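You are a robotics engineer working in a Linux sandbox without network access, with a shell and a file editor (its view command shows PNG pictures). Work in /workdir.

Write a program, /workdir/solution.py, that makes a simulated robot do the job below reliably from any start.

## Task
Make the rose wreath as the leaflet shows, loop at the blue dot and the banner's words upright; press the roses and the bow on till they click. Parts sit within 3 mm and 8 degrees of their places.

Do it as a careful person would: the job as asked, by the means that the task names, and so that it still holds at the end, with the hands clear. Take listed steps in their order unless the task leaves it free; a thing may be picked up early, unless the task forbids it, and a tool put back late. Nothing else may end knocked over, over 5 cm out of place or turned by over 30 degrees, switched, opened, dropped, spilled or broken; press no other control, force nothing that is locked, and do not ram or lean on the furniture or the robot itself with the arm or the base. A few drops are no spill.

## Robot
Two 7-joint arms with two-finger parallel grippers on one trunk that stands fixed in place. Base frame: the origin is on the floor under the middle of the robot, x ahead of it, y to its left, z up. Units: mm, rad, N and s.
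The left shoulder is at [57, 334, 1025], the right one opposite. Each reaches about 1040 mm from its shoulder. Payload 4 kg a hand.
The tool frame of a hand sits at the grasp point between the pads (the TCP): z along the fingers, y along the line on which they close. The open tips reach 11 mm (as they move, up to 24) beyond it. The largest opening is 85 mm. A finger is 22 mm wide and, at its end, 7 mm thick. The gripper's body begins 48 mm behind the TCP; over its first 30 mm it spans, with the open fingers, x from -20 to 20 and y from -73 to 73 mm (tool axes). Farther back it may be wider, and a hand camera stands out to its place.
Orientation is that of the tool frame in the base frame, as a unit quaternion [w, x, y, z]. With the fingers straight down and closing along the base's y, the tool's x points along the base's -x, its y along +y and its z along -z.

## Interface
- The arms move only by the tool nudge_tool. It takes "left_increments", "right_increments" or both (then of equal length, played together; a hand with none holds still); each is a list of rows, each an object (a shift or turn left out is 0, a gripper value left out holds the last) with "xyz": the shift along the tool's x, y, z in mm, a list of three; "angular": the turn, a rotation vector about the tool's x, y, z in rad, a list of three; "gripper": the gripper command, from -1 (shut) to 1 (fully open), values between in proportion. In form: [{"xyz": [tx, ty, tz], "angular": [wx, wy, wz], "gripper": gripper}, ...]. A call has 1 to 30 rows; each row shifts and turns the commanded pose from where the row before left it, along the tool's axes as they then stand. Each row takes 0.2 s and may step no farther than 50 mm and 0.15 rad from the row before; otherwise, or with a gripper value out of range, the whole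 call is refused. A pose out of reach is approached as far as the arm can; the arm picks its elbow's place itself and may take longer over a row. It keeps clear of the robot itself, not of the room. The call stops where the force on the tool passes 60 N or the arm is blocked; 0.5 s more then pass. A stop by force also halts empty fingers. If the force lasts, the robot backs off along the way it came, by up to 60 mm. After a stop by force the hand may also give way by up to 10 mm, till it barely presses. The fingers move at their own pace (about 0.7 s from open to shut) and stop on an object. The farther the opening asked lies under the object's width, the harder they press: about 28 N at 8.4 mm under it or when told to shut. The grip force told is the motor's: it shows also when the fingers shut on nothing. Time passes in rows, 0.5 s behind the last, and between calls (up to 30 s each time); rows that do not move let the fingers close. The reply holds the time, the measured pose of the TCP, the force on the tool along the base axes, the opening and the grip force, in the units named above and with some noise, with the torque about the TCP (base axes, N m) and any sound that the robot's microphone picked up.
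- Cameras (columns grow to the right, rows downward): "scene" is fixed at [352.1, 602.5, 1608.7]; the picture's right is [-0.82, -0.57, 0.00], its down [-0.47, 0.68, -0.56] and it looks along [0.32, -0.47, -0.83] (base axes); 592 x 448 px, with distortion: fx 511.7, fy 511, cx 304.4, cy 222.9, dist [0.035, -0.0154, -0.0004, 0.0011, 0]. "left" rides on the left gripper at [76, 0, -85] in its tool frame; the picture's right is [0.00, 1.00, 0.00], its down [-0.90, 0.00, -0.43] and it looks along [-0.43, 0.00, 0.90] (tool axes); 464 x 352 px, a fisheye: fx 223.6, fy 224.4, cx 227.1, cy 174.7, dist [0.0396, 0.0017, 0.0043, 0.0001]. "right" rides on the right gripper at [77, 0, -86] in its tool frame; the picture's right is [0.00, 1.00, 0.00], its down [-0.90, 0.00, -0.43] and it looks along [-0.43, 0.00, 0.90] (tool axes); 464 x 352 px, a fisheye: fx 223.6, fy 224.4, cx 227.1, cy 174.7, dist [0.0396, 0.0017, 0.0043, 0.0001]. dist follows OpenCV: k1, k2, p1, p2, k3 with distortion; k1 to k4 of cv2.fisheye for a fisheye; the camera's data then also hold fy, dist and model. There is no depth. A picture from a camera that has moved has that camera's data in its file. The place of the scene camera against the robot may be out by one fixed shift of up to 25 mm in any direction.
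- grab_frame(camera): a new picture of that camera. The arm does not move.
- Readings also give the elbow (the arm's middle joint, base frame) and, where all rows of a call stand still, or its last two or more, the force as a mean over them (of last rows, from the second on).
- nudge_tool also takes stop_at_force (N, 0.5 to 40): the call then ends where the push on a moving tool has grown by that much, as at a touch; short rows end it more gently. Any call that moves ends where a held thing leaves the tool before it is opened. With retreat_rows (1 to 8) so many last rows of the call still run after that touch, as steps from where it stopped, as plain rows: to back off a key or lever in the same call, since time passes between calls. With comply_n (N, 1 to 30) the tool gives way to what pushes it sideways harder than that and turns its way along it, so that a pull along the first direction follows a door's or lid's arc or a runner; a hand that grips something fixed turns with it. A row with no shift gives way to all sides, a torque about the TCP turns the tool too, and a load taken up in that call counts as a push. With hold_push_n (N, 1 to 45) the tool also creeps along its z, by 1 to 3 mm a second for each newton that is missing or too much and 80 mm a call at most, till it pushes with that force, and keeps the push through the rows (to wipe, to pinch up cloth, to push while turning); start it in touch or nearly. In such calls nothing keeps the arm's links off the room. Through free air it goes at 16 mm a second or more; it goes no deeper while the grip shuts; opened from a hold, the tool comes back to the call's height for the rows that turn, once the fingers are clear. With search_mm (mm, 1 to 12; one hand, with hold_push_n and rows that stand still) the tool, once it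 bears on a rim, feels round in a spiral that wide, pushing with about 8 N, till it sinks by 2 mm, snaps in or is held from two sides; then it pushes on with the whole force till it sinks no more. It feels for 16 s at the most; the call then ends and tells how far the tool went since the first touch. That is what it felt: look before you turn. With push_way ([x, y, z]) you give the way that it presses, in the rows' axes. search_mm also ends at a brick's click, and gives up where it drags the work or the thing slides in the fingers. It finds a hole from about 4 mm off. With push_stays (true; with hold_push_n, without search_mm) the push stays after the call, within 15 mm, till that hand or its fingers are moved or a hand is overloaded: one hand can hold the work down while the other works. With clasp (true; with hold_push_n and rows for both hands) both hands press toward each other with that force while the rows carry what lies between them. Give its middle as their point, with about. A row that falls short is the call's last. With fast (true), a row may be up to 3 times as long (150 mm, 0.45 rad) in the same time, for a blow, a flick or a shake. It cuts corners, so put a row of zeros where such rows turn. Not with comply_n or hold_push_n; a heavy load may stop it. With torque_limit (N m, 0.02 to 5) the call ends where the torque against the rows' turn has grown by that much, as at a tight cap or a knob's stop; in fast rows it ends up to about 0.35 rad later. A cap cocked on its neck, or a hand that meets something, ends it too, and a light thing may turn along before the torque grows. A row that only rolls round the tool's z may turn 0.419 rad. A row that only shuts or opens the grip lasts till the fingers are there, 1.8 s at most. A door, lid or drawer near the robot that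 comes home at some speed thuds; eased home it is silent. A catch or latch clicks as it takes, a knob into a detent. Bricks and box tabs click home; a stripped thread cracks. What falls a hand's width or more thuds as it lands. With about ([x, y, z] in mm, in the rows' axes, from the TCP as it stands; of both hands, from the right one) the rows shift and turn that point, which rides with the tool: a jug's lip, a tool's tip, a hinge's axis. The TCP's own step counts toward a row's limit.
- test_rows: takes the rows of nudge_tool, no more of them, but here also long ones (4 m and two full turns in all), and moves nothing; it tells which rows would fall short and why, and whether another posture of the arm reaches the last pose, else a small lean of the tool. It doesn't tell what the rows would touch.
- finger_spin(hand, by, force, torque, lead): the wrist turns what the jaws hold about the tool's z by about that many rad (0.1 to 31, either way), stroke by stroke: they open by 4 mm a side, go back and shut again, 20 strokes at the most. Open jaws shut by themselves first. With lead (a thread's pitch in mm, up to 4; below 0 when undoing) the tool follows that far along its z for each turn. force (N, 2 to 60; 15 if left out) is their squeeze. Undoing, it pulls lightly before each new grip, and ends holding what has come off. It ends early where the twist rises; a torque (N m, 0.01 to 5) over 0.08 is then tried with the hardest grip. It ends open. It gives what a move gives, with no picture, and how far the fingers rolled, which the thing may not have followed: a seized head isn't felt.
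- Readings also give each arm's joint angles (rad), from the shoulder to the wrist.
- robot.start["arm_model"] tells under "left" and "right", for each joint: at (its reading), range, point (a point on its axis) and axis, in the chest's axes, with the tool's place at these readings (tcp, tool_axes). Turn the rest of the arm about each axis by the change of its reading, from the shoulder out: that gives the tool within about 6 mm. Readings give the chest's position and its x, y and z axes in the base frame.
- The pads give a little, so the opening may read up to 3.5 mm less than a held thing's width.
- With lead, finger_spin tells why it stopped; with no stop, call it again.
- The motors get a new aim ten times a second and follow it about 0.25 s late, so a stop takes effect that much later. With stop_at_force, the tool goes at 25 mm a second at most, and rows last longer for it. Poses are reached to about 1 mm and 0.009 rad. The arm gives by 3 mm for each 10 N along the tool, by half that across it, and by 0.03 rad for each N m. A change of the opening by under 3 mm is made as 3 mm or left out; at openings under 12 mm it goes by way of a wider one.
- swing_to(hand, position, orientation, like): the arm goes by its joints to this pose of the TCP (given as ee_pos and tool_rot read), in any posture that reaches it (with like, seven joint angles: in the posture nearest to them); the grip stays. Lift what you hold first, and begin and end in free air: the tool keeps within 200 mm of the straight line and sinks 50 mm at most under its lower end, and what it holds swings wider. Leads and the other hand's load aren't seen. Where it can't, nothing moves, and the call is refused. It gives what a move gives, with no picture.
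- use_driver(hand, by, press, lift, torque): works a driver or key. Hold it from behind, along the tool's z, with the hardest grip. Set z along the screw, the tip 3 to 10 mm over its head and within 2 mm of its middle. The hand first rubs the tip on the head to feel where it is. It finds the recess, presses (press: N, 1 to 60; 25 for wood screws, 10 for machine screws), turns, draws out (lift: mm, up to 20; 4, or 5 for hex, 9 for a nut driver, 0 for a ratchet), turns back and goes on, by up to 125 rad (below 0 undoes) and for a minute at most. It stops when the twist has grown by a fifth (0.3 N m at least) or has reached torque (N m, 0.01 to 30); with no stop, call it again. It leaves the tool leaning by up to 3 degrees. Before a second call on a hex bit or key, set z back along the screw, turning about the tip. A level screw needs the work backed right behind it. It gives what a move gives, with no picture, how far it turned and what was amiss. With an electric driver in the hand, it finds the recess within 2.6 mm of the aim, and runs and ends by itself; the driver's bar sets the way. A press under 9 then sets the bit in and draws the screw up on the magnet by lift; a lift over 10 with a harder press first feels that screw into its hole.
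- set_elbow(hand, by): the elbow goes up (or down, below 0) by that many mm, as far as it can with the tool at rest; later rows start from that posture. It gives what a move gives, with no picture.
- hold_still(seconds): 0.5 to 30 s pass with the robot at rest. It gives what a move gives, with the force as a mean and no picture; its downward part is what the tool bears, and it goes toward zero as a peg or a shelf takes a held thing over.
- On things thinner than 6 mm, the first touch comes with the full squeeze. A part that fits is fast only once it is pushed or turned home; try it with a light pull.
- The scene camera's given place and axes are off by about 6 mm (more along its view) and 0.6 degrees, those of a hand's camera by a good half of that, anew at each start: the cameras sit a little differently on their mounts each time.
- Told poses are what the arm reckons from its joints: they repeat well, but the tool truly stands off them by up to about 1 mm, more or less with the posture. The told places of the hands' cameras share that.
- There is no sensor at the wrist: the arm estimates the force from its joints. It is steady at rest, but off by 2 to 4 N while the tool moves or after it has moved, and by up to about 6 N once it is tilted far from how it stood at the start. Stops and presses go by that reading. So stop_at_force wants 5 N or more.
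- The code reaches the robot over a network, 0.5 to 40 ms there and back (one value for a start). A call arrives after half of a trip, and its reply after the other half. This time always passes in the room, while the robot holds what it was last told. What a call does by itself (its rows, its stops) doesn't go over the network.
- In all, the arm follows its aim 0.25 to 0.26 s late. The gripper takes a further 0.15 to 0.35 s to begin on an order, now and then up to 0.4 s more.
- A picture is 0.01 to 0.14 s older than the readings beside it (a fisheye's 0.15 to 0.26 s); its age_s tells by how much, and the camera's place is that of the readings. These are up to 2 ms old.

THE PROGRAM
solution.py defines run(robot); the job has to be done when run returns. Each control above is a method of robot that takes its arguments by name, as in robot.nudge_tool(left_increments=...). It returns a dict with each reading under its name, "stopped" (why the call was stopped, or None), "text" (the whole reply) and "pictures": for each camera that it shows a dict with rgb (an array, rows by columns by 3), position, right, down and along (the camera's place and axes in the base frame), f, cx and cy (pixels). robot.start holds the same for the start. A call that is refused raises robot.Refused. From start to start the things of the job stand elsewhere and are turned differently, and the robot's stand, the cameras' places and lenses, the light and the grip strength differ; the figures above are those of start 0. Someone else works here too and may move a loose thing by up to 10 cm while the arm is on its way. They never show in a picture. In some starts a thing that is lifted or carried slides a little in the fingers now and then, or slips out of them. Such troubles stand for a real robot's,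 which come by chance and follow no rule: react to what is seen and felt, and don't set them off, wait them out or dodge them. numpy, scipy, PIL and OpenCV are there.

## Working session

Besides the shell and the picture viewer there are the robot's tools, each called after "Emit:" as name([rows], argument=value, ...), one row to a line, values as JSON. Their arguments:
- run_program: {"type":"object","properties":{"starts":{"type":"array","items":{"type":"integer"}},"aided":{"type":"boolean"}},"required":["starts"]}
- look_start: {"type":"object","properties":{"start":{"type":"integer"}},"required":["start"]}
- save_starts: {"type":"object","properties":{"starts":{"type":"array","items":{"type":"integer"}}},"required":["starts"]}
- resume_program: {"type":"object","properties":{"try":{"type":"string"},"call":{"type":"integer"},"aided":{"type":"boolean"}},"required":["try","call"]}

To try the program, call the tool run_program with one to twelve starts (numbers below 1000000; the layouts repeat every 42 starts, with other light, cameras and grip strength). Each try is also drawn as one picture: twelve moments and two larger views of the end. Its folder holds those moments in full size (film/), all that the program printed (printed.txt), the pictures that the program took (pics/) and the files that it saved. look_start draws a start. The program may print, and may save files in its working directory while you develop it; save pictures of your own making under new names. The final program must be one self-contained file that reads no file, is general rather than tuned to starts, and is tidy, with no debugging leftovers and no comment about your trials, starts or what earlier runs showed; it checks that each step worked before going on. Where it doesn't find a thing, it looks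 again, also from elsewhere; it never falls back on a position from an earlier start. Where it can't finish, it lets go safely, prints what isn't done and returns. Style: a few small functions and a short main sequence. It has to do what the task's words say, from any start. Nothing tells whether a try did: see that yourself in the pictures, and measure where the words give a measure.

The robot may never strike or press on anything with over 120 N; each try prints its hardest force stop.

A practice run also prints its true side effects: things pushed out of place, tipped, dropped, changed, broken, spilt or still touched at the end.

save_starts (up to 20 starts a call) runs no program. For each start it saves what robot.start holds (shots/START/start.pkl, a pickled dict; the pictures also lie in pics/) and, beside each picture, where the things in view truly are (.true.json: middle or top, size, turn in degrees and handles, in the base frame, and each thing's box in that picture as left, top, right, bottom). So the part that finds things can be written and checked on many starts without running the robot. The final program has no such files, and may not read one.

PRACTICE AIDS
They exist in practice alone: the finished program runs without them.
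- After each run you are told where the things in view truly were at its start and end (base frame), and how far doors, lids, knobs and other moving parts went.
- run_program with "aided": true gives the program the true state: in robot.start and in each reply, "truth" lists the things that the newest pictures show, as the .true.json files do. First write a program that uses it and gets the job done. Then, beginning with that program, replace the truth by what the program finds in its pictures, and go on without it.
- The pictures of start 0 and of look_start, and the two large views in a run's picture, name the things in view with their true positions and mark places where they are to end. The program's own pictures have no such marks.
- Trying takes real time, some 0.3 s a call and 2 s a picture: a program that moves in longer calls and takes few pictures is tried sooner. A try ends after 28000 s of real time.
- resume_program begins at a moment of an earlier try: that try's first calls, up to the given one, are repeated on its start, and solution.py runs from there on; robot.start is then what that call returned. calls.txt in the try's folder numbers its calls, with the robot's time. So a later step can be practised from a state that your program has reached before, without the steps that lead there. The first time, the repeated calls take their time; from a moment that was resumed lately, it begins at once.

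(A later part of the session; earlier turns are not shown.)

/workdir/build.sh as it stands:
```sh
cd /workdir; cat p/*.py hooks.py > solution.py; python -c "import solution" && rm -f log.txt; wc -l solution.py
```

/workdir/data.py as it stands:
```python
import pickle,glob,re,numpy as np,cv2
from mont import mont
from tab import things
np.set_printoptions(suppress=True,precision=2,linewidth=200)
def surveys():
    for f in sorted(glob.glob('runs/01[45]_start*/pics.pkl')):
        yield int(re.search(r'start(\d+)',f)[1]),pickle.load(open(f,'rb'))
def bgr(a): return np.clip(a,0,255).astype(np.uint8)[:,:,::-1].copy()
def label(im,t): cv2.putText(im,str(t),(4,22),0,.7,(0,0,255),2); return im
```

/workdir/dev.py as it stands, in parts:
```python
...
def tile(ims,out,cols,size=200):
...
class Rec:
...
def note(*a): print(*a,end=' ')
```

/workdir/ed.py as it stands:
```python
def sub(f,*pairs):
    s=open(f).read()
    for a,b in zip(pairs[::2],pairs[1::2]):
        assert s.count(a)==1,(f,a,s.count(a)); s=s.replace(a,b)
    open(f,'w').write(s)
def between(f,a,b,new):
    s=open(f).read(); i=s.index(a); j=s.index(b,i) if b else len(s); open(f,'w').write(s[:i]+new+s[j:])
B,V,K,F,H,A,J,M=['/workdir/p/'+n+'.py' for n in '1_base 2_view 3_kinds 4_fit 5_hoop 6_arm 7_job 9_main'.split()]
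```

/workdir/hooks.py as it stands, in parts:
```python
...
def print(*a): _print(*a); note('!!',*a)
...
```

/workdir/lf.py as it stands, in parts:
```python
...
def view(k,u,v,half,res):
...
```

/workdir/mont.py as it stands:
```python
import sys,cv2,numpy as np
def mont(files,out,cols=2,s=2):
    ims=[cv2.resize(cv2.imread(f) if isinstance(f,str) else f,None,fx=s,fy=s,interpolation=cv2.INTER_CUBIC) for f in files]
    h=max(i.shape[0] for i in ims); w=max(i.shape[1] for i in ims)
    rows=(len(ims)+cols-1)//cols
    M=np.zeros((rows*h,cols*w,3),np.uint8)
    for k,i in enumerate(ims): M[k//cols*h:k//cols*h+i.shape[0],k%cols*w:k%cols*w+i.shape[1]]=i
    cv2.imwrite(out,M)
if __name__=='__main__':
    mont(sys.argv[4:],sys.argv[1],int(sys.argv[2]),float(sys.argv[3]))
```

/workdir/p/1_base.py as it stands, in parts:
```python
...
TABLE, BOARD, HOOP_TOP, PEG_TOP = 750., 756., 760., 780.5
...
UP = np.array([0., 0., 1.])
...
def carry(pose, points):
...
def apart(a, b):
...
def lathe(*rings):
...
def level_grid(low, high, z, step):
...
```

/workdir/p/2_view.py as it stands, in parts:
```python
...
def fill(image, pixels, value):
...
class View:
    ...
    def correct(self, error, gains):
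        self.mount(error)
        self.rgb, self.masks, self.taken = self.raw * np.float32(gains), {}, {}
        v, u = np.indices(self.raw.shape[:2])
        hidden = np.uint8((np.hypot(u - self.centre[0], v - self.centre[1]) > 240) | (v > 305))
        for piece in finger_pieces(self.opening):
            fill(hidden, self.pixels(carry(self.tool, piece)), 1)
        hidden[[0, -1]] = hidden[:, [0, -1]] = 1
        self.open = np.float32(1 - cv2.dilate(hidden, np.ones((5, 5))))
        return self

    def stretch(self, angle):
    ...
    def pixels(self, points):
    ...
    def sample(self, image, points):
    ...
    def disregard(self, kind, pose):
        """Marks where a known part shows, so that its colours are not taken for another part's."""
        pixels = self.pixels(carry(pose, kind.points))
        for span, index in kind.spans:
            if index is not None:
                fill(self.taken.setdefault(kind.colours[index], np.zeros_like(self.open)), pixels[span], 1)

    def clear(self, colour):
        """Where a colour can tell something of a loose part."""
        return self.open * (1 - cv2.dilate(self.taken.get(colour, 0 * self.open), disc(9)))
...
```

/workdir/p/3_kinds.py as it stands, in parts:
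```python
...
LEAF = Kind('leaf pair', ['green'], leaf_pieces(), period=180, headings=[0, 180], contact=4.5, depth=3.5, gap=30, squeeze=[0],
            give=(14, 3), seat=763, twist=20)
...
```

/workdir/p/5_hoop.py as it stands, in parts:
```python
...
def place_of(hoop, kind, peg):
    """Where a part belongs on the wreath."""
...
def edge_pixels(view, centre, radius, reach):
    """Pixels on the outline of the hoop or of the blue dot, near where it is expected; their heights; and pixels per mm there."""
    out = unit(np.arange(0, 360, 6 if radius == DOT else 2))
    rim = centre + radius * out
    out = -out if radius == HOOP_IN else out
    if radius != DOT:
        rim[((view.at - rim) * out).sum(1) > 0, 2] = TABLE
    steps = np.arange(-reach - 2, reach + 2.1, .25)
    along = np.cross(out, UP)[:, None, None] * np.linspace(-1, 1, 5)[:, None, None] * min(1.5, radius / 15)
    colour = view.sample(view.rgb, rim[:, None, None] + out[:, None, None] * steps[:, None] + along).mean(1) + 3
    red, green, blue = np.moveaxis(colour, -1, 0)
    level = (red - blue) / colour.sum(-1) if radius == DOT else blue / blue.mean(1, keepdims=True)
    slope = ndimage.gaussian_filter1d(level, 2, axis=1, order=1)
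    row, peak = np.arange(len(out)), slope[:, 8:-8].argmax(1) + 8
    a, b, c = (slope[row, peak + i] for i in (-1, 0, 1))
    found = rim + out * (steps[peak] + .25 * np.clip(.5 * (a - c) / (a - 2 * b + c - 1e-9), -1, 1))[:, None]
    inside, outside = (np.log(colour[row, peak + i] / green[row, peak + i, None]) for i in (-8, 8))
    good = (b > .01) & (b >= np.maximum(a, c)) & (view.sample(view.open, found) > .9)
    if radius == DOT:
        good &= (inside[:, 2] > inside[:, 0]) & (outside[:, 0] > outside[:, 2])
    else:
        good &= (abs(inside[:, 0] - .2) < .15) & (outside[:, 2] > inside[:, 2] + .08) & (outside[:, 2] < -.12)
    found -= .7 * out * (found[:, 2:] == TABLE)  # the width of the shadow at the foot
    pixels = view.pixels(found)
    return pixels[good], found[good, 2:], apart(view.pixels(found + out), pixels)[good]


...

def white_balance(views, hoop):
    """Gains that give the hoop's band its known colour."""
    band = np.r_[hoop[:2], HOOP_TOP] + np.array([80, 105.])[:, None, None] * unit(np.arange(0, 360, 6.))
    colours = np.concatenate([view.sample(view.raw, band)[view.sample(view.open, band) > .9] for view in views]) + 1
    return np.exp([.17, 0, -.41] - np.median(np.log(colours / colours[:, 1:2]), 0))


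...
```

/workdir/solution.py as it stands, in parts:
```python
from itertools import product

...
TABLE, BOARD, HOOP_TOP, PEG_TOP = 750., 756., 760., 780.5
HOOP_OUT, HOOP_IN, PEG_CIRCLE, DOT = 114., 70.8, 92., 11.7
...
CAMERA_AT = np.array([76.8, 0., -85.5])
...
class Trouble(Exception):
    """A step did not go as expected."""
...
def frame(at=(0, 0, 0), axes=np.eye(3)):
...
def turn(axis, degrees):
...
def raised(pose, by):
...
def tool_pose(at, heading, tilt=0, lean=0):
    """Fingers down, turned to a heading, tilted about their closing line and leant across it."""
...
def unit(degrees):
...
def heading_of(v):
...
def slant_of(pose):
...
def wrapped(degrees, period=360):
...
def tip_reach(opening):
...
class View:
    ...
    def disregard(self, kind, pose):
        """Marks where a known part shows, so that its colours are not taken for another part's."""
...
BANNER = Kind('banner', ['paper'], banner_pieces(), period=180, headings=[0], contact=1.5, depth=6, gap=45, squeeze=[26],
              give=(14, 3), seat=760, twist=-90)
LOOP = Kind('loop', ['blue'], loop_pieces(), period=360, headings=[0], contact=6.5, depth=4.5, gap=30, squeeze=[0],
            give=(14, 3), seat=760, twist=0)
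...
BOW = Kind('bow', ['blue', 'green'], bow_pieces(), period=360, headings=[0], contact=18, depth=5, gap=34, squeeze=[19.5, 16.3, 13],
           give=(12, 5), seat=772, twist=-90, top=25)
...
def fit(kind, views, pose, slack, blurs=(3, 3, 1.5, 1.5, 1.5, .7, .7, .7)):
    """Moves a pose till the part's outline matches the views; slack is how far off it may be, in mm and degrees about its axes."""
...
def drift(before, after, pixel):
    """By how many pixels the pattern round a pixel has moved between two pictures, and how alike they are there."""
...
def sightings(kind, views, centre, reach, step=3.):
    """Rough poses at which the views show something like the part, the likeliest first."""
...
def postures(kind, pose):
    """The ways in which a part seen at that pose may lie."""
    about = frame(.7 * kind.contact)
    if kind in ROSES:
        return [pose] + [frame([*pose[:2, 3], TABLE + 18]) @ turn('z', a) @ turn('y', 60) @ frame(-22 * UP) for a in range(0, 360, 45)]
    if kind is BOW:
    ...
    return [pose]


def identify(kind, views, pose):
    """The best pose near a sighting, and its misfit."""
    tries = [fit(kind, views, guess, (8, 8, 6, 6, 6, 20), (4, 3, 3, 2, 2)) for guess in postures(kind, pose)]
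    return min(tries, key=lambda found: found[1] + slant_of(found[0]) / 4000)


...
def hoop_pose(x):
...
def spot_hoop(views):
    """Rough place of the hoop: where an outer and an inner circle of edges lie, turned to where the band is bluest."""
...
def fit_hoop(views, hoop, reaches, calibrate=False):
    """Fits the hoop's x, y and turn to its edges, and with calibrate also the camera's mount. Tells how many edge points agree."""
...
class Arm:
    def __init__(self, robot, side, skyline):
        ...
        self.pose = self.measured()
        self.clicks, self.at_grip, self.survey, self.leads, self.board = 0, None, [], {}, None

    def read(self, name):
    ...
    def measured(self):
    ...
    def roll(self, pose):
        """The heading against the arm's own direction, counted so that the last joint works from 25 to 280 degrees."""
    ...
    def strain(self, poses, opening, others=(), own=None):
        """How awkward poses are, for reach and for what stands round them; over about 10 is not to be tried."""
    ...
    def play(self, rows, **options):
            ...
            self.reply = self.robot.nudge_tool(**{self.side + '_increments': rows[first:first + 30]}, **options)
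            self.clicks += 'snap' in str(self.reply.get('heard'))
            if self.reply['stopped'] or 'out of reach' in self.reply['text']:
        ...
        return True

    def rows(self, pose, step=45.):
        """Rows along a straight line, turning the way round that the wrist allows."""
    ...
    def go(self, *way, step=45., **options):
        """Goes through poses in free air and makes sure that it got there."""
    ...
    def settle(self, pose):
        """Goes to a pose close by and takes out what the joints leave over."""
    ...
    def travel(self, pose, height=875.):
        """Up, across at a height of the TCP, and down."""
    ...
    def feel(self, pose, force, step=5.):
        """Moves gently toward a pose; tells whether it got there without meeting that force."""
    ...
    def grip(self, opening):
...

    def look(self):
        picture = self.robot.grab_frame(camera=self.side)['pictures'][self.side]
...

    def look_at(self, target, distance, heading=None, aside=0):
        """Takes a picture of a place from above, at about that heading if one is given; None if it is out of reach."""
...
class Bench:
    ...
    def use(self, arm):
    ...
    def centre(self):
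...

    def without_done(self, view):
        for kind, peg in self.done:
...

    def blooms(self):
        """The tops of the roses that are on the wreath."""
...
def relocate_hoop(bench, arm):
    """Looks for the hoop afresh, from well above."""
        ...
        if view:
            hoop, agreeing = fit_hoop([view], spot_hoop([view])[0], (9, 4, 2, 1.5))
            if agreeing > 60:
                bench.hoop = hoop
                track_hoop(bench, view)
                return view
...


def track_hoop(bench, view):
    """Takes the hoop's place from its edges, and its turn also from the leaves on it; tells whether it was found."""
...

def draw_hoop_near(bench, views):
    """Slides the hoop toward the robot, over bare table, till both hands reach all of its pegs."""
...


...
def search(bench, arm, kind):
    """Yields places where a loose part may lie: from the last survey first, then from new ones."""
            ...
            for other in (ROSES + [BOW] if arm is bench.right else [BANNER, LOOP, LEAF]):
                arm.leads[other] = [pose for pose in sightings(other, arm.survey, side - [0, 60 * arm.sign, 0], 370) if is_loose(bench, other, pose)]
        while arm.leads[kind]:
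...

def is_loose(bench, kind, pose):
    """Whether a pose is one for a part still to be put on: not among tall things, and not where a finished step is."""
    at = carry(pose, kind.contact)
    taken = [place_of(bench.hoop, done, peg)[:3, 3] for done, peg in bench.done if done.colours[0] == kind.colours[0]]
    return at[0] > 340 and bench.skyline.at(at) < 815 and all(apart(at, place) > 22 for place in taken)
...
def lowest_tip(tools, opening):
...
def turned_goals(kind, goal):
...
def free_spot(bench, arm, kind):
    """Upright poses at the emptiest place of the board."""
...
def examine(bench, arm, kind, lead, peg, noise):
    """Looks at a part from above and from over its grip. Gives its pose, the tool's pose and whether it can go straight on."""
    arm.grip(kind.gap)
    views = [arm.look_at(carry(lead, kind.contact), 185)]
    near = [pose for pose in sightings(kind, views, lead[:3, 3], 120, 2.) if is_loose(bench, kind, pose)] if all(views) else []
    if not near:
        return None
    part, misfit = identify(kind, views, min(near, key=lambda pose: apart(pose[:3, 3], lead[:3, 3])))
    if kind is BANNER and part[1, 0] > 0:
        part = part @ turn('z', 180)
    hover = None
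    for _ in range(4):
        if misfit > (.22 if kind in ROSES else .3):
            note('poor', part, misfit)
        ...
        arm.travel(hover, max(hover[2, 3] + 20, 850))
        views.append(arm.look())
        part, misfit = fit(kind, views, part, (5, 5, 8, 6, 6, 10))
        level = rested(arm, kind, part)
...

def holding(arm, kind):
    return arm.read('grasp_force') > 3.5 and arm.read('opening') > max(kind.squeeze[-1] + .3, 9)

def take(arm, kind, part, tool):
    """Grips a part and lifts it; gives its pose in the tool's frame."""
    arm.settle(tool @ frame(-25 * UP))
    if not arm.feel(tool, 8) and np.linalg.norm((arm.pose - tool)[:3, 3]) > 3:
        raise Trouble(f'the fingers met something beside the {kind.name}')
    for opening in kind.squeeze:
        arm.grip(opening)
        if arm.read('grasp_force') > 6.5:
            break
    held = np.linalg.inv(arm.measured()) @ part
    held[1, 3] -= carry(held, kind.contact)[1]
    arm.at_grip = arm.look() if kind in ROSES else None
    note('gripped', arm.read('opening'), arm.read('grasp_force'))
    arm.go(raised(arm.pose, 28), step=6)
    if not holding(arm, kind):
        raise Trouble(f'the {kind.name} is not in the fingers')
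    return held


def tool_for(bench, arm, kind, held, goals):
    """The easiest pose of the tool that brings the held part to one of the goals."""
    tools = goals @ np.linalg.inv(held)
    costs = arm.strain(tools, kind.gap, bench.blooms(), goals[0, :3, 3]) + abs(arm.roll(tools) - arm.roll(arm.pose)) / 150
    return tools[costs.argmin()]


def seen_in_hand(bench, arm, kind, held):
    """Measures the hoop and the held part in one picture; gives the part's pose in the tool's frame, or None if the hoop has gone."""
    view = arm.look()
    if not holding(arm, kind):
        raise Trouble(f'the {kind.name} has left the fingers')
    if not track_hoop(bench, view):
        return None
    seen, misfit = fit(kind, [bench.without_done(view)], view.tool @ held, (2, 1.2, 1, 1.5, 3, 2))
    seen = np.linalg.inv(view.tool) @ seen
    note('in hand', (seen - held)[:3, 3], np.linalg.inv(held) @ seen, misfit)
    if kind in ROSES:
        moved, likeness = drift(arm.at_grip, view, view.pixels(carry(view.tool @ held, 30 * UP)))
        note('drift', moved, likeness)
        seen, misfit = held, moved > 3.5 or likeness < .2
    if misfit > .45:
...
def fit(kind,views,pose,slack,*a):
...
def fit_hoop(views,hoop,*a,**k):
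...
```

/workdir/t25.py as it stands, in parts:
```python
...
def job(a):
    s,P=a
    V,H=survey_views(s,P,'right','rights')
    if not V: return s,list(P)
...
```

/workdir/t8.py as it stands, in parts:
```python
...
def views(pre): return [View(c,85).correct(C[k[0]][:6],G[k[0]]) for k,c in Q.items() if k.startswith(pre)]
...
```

```bash
cd /workdir && grep -n "survey_views" t1[0-9].py t2[01].py | head -4; python -c "
import pickle
print(list(pickle.load(open('cal.pkl','rb')))[:4])
from data import *
for s,P in surveys(): print(s,end=' ')
print(list(P))"; nproc
```

```text
t10.py:4:    W,H=survey_views(s,P,'R','Rb'); v=W[2]
t10.py:7:    Wh,H=survey_views(s,P,'R','Rh'); c=np.median(np.concatenate([w.sample(w.rgb,H+50*unit(np.arange(0,360,10.))-[0,0,10]) for w in Wh]),0); bt=(c[2]-c[1])/(c.sum()+6); at=(c[0]-c[1])/(c.sum()+6)
t11.py:5:    W,H=survey_views(s,P,'R','Rb'); T=[t for t in things(s%42) if t['name']=='wreath rose']; o=[]; t0=time.time()
t13.py:21:    W,H=survey_views(s,P,'R','Rb'); T=[t for t in things(s%42) if t['name']=='wreath rose']
[(24, 'L'), (24, 'R'), (25, 'L'), (25, 'R')]
24 25 30 43 48 54 56 60 61 71 73 76 79 81 82 ['Lo', 'Ro', 'Rb0', 'Rb1', 'Rb2', 'Rb3', 'Lb0', 'Lb1', 'Lf', 'Lh0', 'Lh1', 'Lh2', 'Lh3', 'Lh4', 'Lh5', 'Lh6', 'Lh7', 'Lh8', 'Lh9', 'Rh0', 'Rh1', 'Rh2', 'Rh3', 'Rh4', 'Rh5', 'Rh6', 'Rh7', 'Rh8', 'Rh9']
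2
```

```bash
cd /workdir && sed -i "s/'right','rights'/'R','Rb'/; s/Pool(6)/Pool(2)/" t25.py && python t25.py
```

```text
(no output)
```

View /workdir/v/a.png

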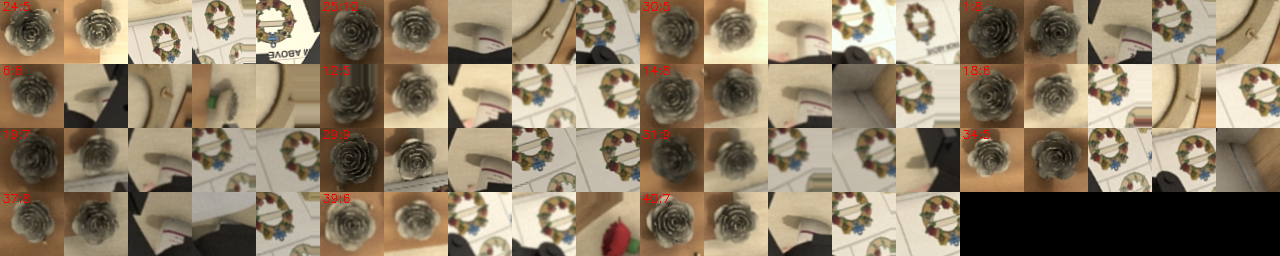

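```bash
cd /workdir && python - <<'E'
from ed import *
sub(V,'''        self.open = np.float32(1 - cv2.dilate(hidden, np.ones((5, 5))))
''','''        self.open = np.float32(1 - cv2.dilate(hidden, np.ones((5, 5))))
        self.bare = self.open.copy()
''','''        """Marks where a known part shows, so that its colours are not taken for another part's."""''',
'''        """Marks where a known part shows, so that it is not taken for another part or for the hoop."""''',
'''pixels[span], 1)

    def clear''','''pixels[span], 1)
                fill(self.bare, pixels[span], 0)

    def clear''')
sub(H,"(view.sample(view.open, found) > .9)","(view.sample(view.bare, found) > .9)",
'''def white_balance(''','''def spot_peg(view, tip):
    """Where the tip of a peg shows in its green or blue collar, near where it is expected; None if it does not."""
    grid = level_grid(tip - 20, tip + 20, PEG_TOP, .25)
    k = level_grid((-12, -12), (12.1, 12.1), 0, .25)
    foot = (view.at - tip) * 10 / (view.at - tip)[2]
    shaft = np.min([apart(k, share * foot) for share in np.linspace(0, 1, 6)], 0) < 3
    collar = (apart(k, foot) < 6.5) & ~shaft
    red, green, _ = np.moveaxis(np.log(view.sample(view.rgb, grid) + 5), -1, 0)
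    hue, light = (cv2.filter2D(image, -1, shaft / shaft.sum() - collar / collar.sum()) for image in (np.clip(red - green, -.25, .15), red))
    near = apart(grid, tip) < 9
    rough = grid[near][hue[near].argmax()]
    near = apart(grid, rough) < 1.5
    note('peg', rough - tip, grid[near][light[near].argmax()] - tip, hue[near].max(), light[near].max(), foot)
    return grid[near][light[near].argmax()] if hue[near].max() > .15 else None


def white_balance(''')
E
cat > t26.py <<'E'
from dev import *
import dev
LOG=[]
dev.note=lambda *a: LOG.append(a)
A=[]
for s in (0,2,4,5,17,36):
    R=Rec(f'023_start{s}'); n=0; m=0
    for i,d in enumerate(R.views):
        if 100<d['call']:
            v=R.v(i)
            for k in range(9):
                c=carry(place_of(R.hoop,LEAF,k),17.5*UP); uv=v.pixels(c); r=v.at-c; D=np.linalg.norm(r)
                if 40<uv[0]<420 and 40<uv[1]<280 and D<190 and apart(r,0)/r[2]<.4 and v.sample(v.open,c+lathe((10,0))).min()>.9 and n<8 and i%2==0:
                    p=spot_peg(v,c); L=LOG[-1]
                    if p is None:
                        m+=1
                        if m>2: continue
                    n+=1; x,y=int(uv[0]),int(uv[1]); r=int(223*16/D)
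                    im=cv2.resize(bgr(cv2.getRectSubPix(v.rgb,(2*r+1,2*r+1),(x,y))),(200,200),interpolation=cv2.INTER_CUBIC)
                    for q,col in ((L[1],(0,255,255)),(L[2],(255,0,255))):
                        for pp in (v.pixels(c+q+lathe((3,0)))-[x,y])*200/(2*r+1)+100: cv2.circle(im,tuple(int(t) for t in pp),1,col,-1)
                    A.append(label(im,'%s k%d %.2f %.2f'%(d['side'][0],k,L[3],L[4])))
tile(A,'v/a.png',8,200)
E
python t26.py
```

```text
(no output)
```

View /workdir/v/a.png

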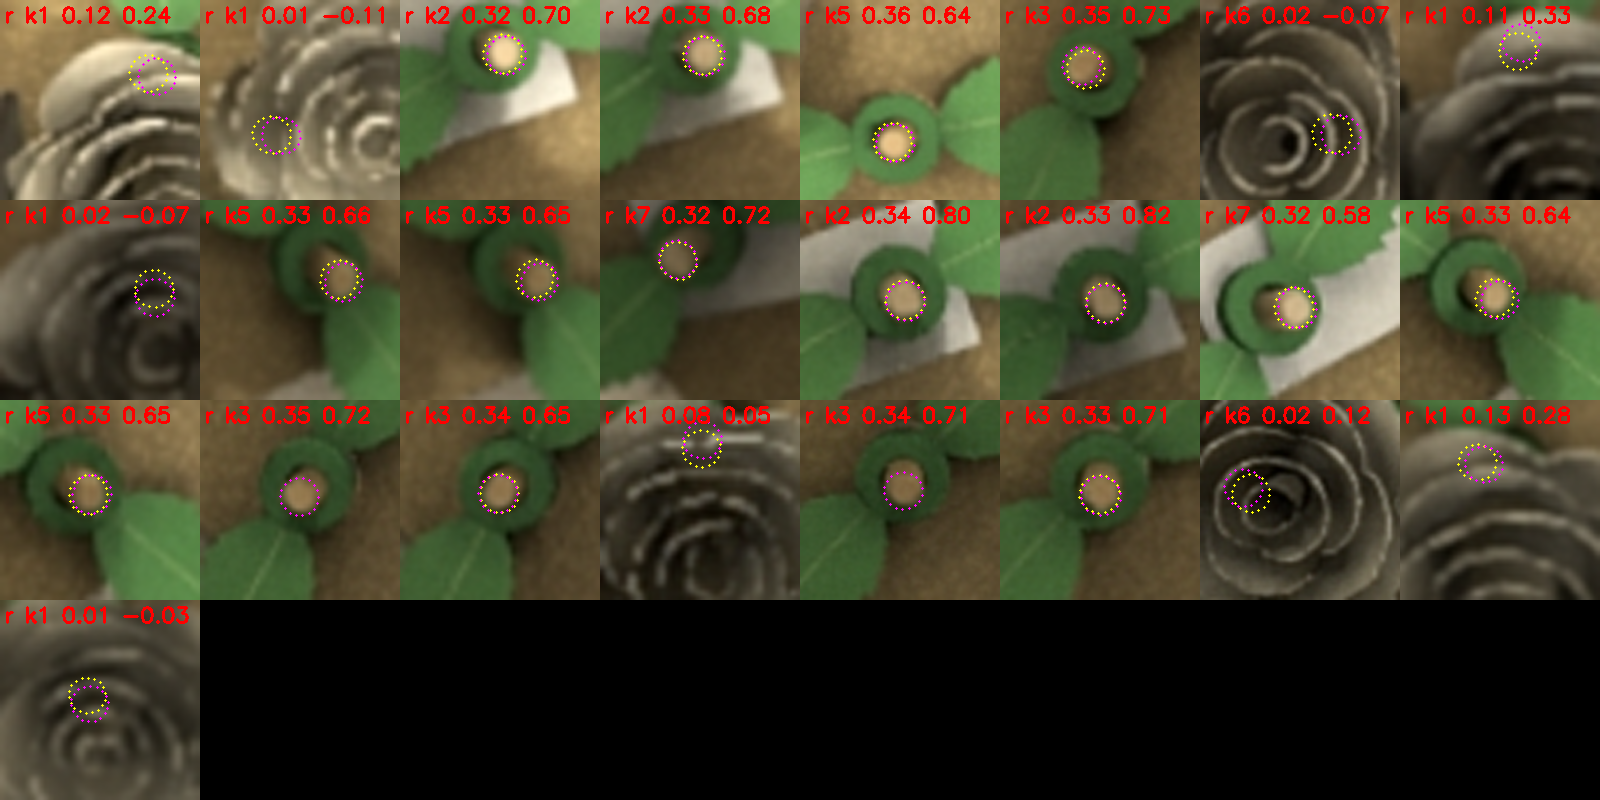

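```bash
cd /workdir && python - <<'E'
from ed import *
between(H,"    red, green, _ = np.moveaxis(np.log(view.sample(view.rgb, grid)","def white_balance",'''    red, green, _ = np.moveaxis(np.log(view.sample(view.rgb, grid) + 5), -1, 0)
    score = cv2.filter2D(np.clip(red - green, -.25, .15) + .3 * red, -1, shaft / shaft.sum() - collar / collar.sum())
    score[apart(grid, tip) > 9] = 0
    found = grid[np.unravel_index(score.argmax(), score.shape)]
    note('peg', found - tip, score.max(), foot)
    return found if score.max() > .33 else None


''')
sub(A,"self.clicks, self.at_grip, self.survey, self.leads, self.board = 0, None, [], {}, None",
"self.clicked, self.held, self.taken_from, self.at_grip = False, None, None, None\n        self.survey, self.leads, self.board = [], {}, None",
"self.clicks += 'snap' in str(self.reply.get('heard'))","self.clicked |= 'snap' in str(self.reply.get('heard'))",
'''    def look(self):''','''    def holding(self):
        return self.read('grasp_force') > 2 and self.read('opening') > 9

    def look(self):''')
sub(J,"if done.colours[0] == kind.colours[0]]","if done.colours == kind.colours]",
"side - [0, 60 * arm.sign, 0], 370)","side - [0, 100 * arm.sign, 0], 420)",
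'''    def without_done(self, view):''','''    def tip(self, peg):
        return carry(hoop_pose(self.hoop), PEG_CIRCLE * unit(40. * peg) + PEG_TOP * UP)

    def without_done(self, view):''',
'''def draw_hoop_near(''','''def track_peg(bench, view, peg):
    """Shifts the hoop's place so that it agrees with a peg as seen; tells whether that peg stands bare in its collar."""
    tip = spot_peg(view, bench.tip(peg))
    if tip is not None:
        bench.hoop[:2] += (tip - bench.tip(peg))[:2]
    return tip is not None


def draw_hoop_near(''',
'''            hoop, agreeing = fit_hoop([view], spot_hoop([view])[0], (9, 4, 2, 1.5))
            if agreeing > 60:
                bench.hoop = hoop
                track_hoop(bench, view)''','''            hoop, agreeing = fit_hoop([view], spot_hoop([view])[0], (9, 4, 2, 1.5))
            if agreeing > 60:
                bench.hoop = hoop
                track_hoop(bench, bench.without_done(view))''',
'''    views = [arm.look_at(carry(lead, kind.contact), 185)]
    near = [pose for pose in sightings(kind, views, lead[:3, 3], 120, 2.) if is_loose(bench, kind, pose)] if all(views) else []
''','''    views = [bench.without_done(view) for view in [arm.look_at(carry(lead, kind.contact), 185)] if view]
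    near = [pose for pose in sightings(kind, views, lead[:3, 3], 120, 2.) if is_loose(bench, kind, pose)] if views else []
''',"        views.append(arm.look())\n","        views.append(bench.without_done(arm.look()))\n",
"    part, misfit = identify(kind, views, min(near, key=lambda pose: apart(pose[:3, 3], lead[:3, 3])))\n",
'''    nearest = min(near, key=lambda pose: apart(pose[:3, 3], lead[:3, 3]))
    lifts = (0, 16) if apart(nearest[:3, 3], bench.centre()) < 135 else (0,)
    part, misfit = identify(kind, views, [raised(nearest, lift) for lift in lifts])
''',
"    for _ in range(4):\n        if misfit > (.22 if kind in ROSES else .3):","    for _ in range(4):\n        if misfit > .3:")
sub(F,'''def identify(kind, views, pose):
    """The best pose near a sighting, and its misfit."""
    tries = [fit(kind, views, guess, (8, 8, 6, 6, 6, 20), (4, 3, 3, 2, 2)) for guess in postures(kind, pose)]''',
'''def identify(kind, views, rough):
    """The best pose near some rough ones, and its misfit."""
    tries = [fit(kind, views, guess, (8, 8, 6, 6, 6, 20), (4, 3, 3, 2, 2)) for pose in rough for guess in postures(kind, pose)]''',
"frame([*pose[:2, 3], TABLE + 18])","frame(pose[:3, 3] + 12 * UP)")
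between(J,"def holding(arm, kind):",None,'''def take(arm, kind, part, tool):
    """Grips a part and lifts it."""
    arm.settle(tool @ frame(-25 * UP))
    if not arm.feel(tool, 8) and np.linalg.norm((arm.pose - tool)[:3, 3]) > 3:
        raise Trouble(f'the fingers met something beside the {kind.name}')
    for opening in kind.squeeze:
        arm.grip(opening)
        if arm.read('grasp_force') > 6.5:
            break
    arm.held, arm.taken_from = np.linalg.inv(arm.measured()) @ part, part
    arm.held[1, 3] -= carry(arm.held, kind.contact)[1]
    arm.at_grip = arm.look() if kind in ROSES else None
    note('gripped', arm.read('opening'), arm.read('grasp_force'))
    arm.go(raised(arm.pose, 28), step=6)
    if not arm.holding():
        raise Trouble(f'the {kind.name} is not in the fingers')


def tool_for(bench, arm, kind, goals):
    """The easiest pose of the tool that brings the held part to one of the goals."""
    tools = goals @ np.linalg.inv(arm.held)
    costs = arm.strain(tools, kind.gap, bench.blooms(), goals[0, :3, 3]) + abs(arm.roll(tools) - arm.roll(arm.pose)) / 150
    return tools[costs.argmin()]


def look_in_hand(bench, arm, kind):
    """Takes a picture and checks in it how the part sits in the fingers."""
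    view = bench.without_done(arm.look())
    if not arm.holding():
        raise Trouble(f'the {kind.name} has left the fingers')
    if kind in ROSES:
        moved, likeness = drift(arm.at_grip, view, view.pixels(carry(view.tool @ arm.held, 30 * UP)))
        note('drift', moved, likeness)
        if moved > 3.5 or likeness < .2:
            raise Trouble(f'the {kind.name} has slid in the fingers')
    else:
        seen, misfit = fit(kind, [view], view.tool @ arm.held, (2, 1.2, 1, 1.5, 3, 2))
        note('in hand', np.linalg.inv(view.tool @ arm.held) @ seen, misfit)
        if misfit > .45:
            raise Trouble(f'the {kind.name} has slid in the fingers')
        arm.held = np.linalg.inv(view.tool) @ seen
    view.disregard(kind, view.tool @ arm.held)
    return view


def vantage(bench, arm, kind, tool, peg):
    """A pose above and beside the tool's, from which the camera looks down on the peg past a held rose or bow."""
    poses = np.array([frame(shift) @ tool for shift in level_grid((-90, -90), (91, 91), 38, 10).reshape(-1, 3)])
    ray = bench.tip(peg) - carry(poses, CAMERA_AT[None])[:, 0]
    across, _, along = (ray @ tool[:3, :3]).T
    costs = arm.strain(poses, kind.gap) + (8 * apart(ray, 0) / ray[:, 2]) ** 2 + 100 * (across < -.34 * along)
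    return poses[(costs + apart(poses[:, :3, 3], tool[:3, 3]) / 20).argmin()]


def line_up(bench, arm, kind, peg):
    """Brings the part over its peg; gives the tool's pose with the part just on the peg's tip."""
    def over_tip():
        return tool_for(bench, arm, kind, turned_goals(kind, raised(place_of(bench.hoop, kind, peg), PEG_TOP - kind.seat)))

    for _ in range(4):
        tool = over_tip()
        height = tool[2, 3] + (38 if kind.top else 18)
        arm.travel(vantage(bench, arm, kind, tool, peg) if kind.top else raised(tool, 12), height)
        view = look_in_hand(bench, arm, kind)
        if not track_hoop(bench, view) or (kind.top and not track_peg(bench, view, peg)):
            relocate_hoop(bench, arm)
        elif apart(over_tip()[:3, 3], tool[:3, 3]) < 6:
            tool = over_tip()
            if kind.top:
                arm.travel(raised(tool, 10), height)
            return tool
    raise Trouble(f'the {kind.name} could not be lined up with its peg')


def thread(arm, kind, tool):
    """Lowers the part onto its peg, trying round about where it lands on the tip."""
    hops = [np.zeros(3)] + [r * unit(a) for r, step in ((1.5, 60), (2.9, 30)) for a in range(0, 360, step)]
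    for count, hop in enumerate(hops):
        arm.settle(frame(hop + 3 * UP) @ tool)
        over = arm.pose
        arm.play(arm.rows(raised(over, -6.5), 1.2) + [{}, {}])
        lag = arm.read('ee_pos')[2] - arm.pose[2, 3]
        note('probe', count, hop @ tool[:3, :3], lag, arm.read('force'), arm.read('grasp_force'))
        if not arm.holding():
            raise Trouble(f'the {kind.name} has left the fingers')
        if lag < 1.3:
            down = raised(over, kind.seat - PEG_TOP - 3 + (1.5 if kind.top else .3))
            floor = TABLE + 1.5 if kind is BANNER else kind.seat + .7
            down = raised(down, max(0, floor - lowest_tip(down, kind.squeeze[-1])))
            arm.feel(down, 7, 2.5)
            note('seated', arm.read('ee_pos')[2] - down[2, 3], arm.read('force'))
            if arm.read('ee_pos')[2] - down[2, 3] < (3 if kind.top else 6):
                return
        arm.play(arm.rows(over, 4))
    raise Trouble(f'the {kind.name} does not go onto its peg')


def straighten(bench, arm, kind, peg):
    """Makes sure that the held part is round its peg, and turns it to where it has to point."""
    view = look_in_hand(bench, arm, kind)
    if not kind.top:
        track_hoop(bench, view)
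    goal, part = place_of(bench.hoop, kind, peg), arm.measured() @ arm.held
    note('on peg', np.linalg.inv(goal) @ part)
    if apart(part[:3, 3], goal[:3, 3]) > 5 or slant_of(part) > 18:
        raise Trouble(f'the {kind.name} is not on its peg')
    twist = wrapped(heading_of(goal[:3, 0]) - heading_of(part[:3, 0]), kind.period)
    if kind in (LOOP, LEAF, BOW) and abs(twist) > 2:
        arm.play(arm.rows(frame(part[:3, 3]) @ turn('z', twist) @ frame(-part[:3, 3]) @ arm.pose))


def let_go(arm, kind):
    arm.grip(kind.gap)
    arm.go(arm.pose @ frame(-12 * UP), raised(arm.pose @ frame(-12 * UP), 25), step=8)


def set_down(bench, arm, kind):
    """Puts the held part upright on a free place of the board; the long banner where it was."""
    goals = arm.taken_from[None] if kind is BANNER else free_spot(bench, arm, kind)
    tool = tool_for(bench, arm, kind, goals)
    arm.travel(raised(tool, 12), tool[2, 3] + 62)
    arm.feel(raised(tool, -1.5), 8, 1.5)
    arm.leads[kind].insert(0, goals[0])
    let_go(arm, kind)


def back_off(bench, arm, kind):
    """Goes up, and puts down what is still in the fingers."""
    arm.play(arm.rows(raised(arm.pose, 25), 8))
    if arm.holding():
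        set_down(bench, arm, kind)


def press(bench, arm, kind, peg):
    """Presses the part down with the shut finger tips till it clicks, or is felt to be home."""
    arm.grip(0)
    top = carry(place_of(bench.hoop, kind, peg), kind.top * UP)
    heading = arm.heading(arm.pose)
    tools = np.array([tool_pose(top, heading + by, tilt) @ frame([-min(tilt, 8), 0, -tip_reach(0)])
                      for by in range(-180, 180, 15) for tilt in range(0, 31, 5)])
    tool = tools[(arm.strain(tools, 0, own=top) + abs(arm.roll(tools) - arm.roll(arm.pose)) / 60).argmin()]
    arm.travel(raised(tool, 12), tool[2, 3] + 12)
    for depth in range(7, 38, 3):
        if arm.clicked or arm.read('force')[2] > 32:
            break
        arm.play(arm.rows(raised(tool, -depth), 2.5) + [{}])
        note('press', depth, arm.read('ee_pos')[2] - tool[2, 3], arm.read('force'), arm.clicked)
    home = arm.clicked or (arm.read('force')[2] > 28 and -4 < arm.read('ee_pos')[2] - tool[2, 3] < 0)
    arm.play(arm.rows(raised(tool, 15), 6))
    if not home:
        raise Trouble(f'the {kind.name} did not click')


def sits_right(bench, view, kind, peg):
    """Checks in a picture that the part sits on its peg as the leaflet shows."""
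    goal = place_of(bench.hoop, kind, peg)
    seen, misfit = fit(kind, [view], raised(goal, 1.5 * bool(kind.top)), (4, 4, .1, 1, 1, 10))
    off = np.linalg.inv(goal) @ seen
    note('check', off, misfit)
    if kind.top and spot_peg(view, bench.tip(peg)) is not None:
        return False
    if kind in ROSES:
        return misfit < .6 and apart(off[:3, 3], 0) < 7
    return misfit < .45 and apart(off[:3, 3], 0) < (5 if kind.top else 3) and abs(heading_of(off[:3, 0])) < 6


def is_on(bench, arm, kind, peg):
    """Looks afresh whether the part has got onto its peg."""
    arm.grip(85)
    relocate_hoop(bench, arm)
    view = arm.look_at(bench.tip(peg), 165)
    if view is None:
        return False
    bench.without_done(view)
    track_hoop(bench, view)
    return sits_right(bench, view, kind, peg)


def fetch(bench, arm, kind, peg, attempt):
    """Finds a part and takes it up so that it can go on its peg; one that lies awkwardly is stood on the board first."""
    for _ in range(4):
        found = next(filter(None, (examine(bench, arm, kind, lead, peg, attempt) for lead in search(bench, arm, kind))), None)
        if found is None:
            raise Trouble(f'no loose {kind.name} is to be seen')
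        part, tool, direct = found
        arm.leads[kind].insert(0, part)
        take(arm, kind, part, tool)
        arm.leads[kind].pop(0)
        if direct:
            return
        set_down(bench, arm, kind)
    raise Trouble(f'the {kind.name} could not be taken the right way round')


def place(bench, arm, kind, peg):
    """Puts the held part on its peg and lets it go."""
    thread(arm, kind, line_up(bench, arm, kind, peg))
    if not arm.clicked:
        straighten(bench, arm, kind, peg)
    let_go(arm, kind)
    view = bench.without_done(arm.look())
    if not kind.top:
        track_hoop(bench, view)
    if not sits_right(bench, view, kind, peg) and not arm.clicked:
        raise Trouble(f'the {kind.name} does not sit right')


def put_on(bench, kind, peg):
    """Does one step of the leaflet, trying again where something goes wrong."""
    arm = bench.use(bench.right if kind.top else bench.left)
    arm.clicked = False
    for attempt in range(8):
        try:
            if not (attempt and is_on(bench, arm, kind, peg)):
                fetch(bench, arm, kind, peg, attempt)
                place(bench, arm, kind, peg)
            if kind.top:
                press(bench, arm, kind, peg)
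            bench.done.append((kind, peg))
            return
        except Trouble as trouble:
            print(f'Peg {peg}: {trouble}.')
            if not arm.holding():
                arm.leads.get(kind, []).insert(0, frame([*arm.pose[:2, 3], BOARD]))
            with suppress(Trouble):
                back_off(bench, arm, kind)
    raise Trouble(f'the {kind.name} for peg {peg} could not be put on')


''')
sub(B,"from itertools import product","from contextlib import suppress\nfrom itertools import product")
E
sh build.sh; python -c "import ast;ast.parse(open('solution.py').read())"; python -m pyflakes solution.py 2>/dev/null | head
```

```text
1232 solution.py
```

```bash
cd /workdir && python - <<'E'
from ed import *
sub(J,'''        try:
            if not (attempt and is_on''','''        try:
            if attempt:
                back_off(bench, arm, kind)
            if not (attempt and is_on''','''            with suppress(Trouble):
                back_off(bench, arm, kind)
    raise''','''    with suppress(Trouble):
        back_off(bench, arm, kind)
    raise''')
E
sh build.sh
```

```text
1234 solution.py
```

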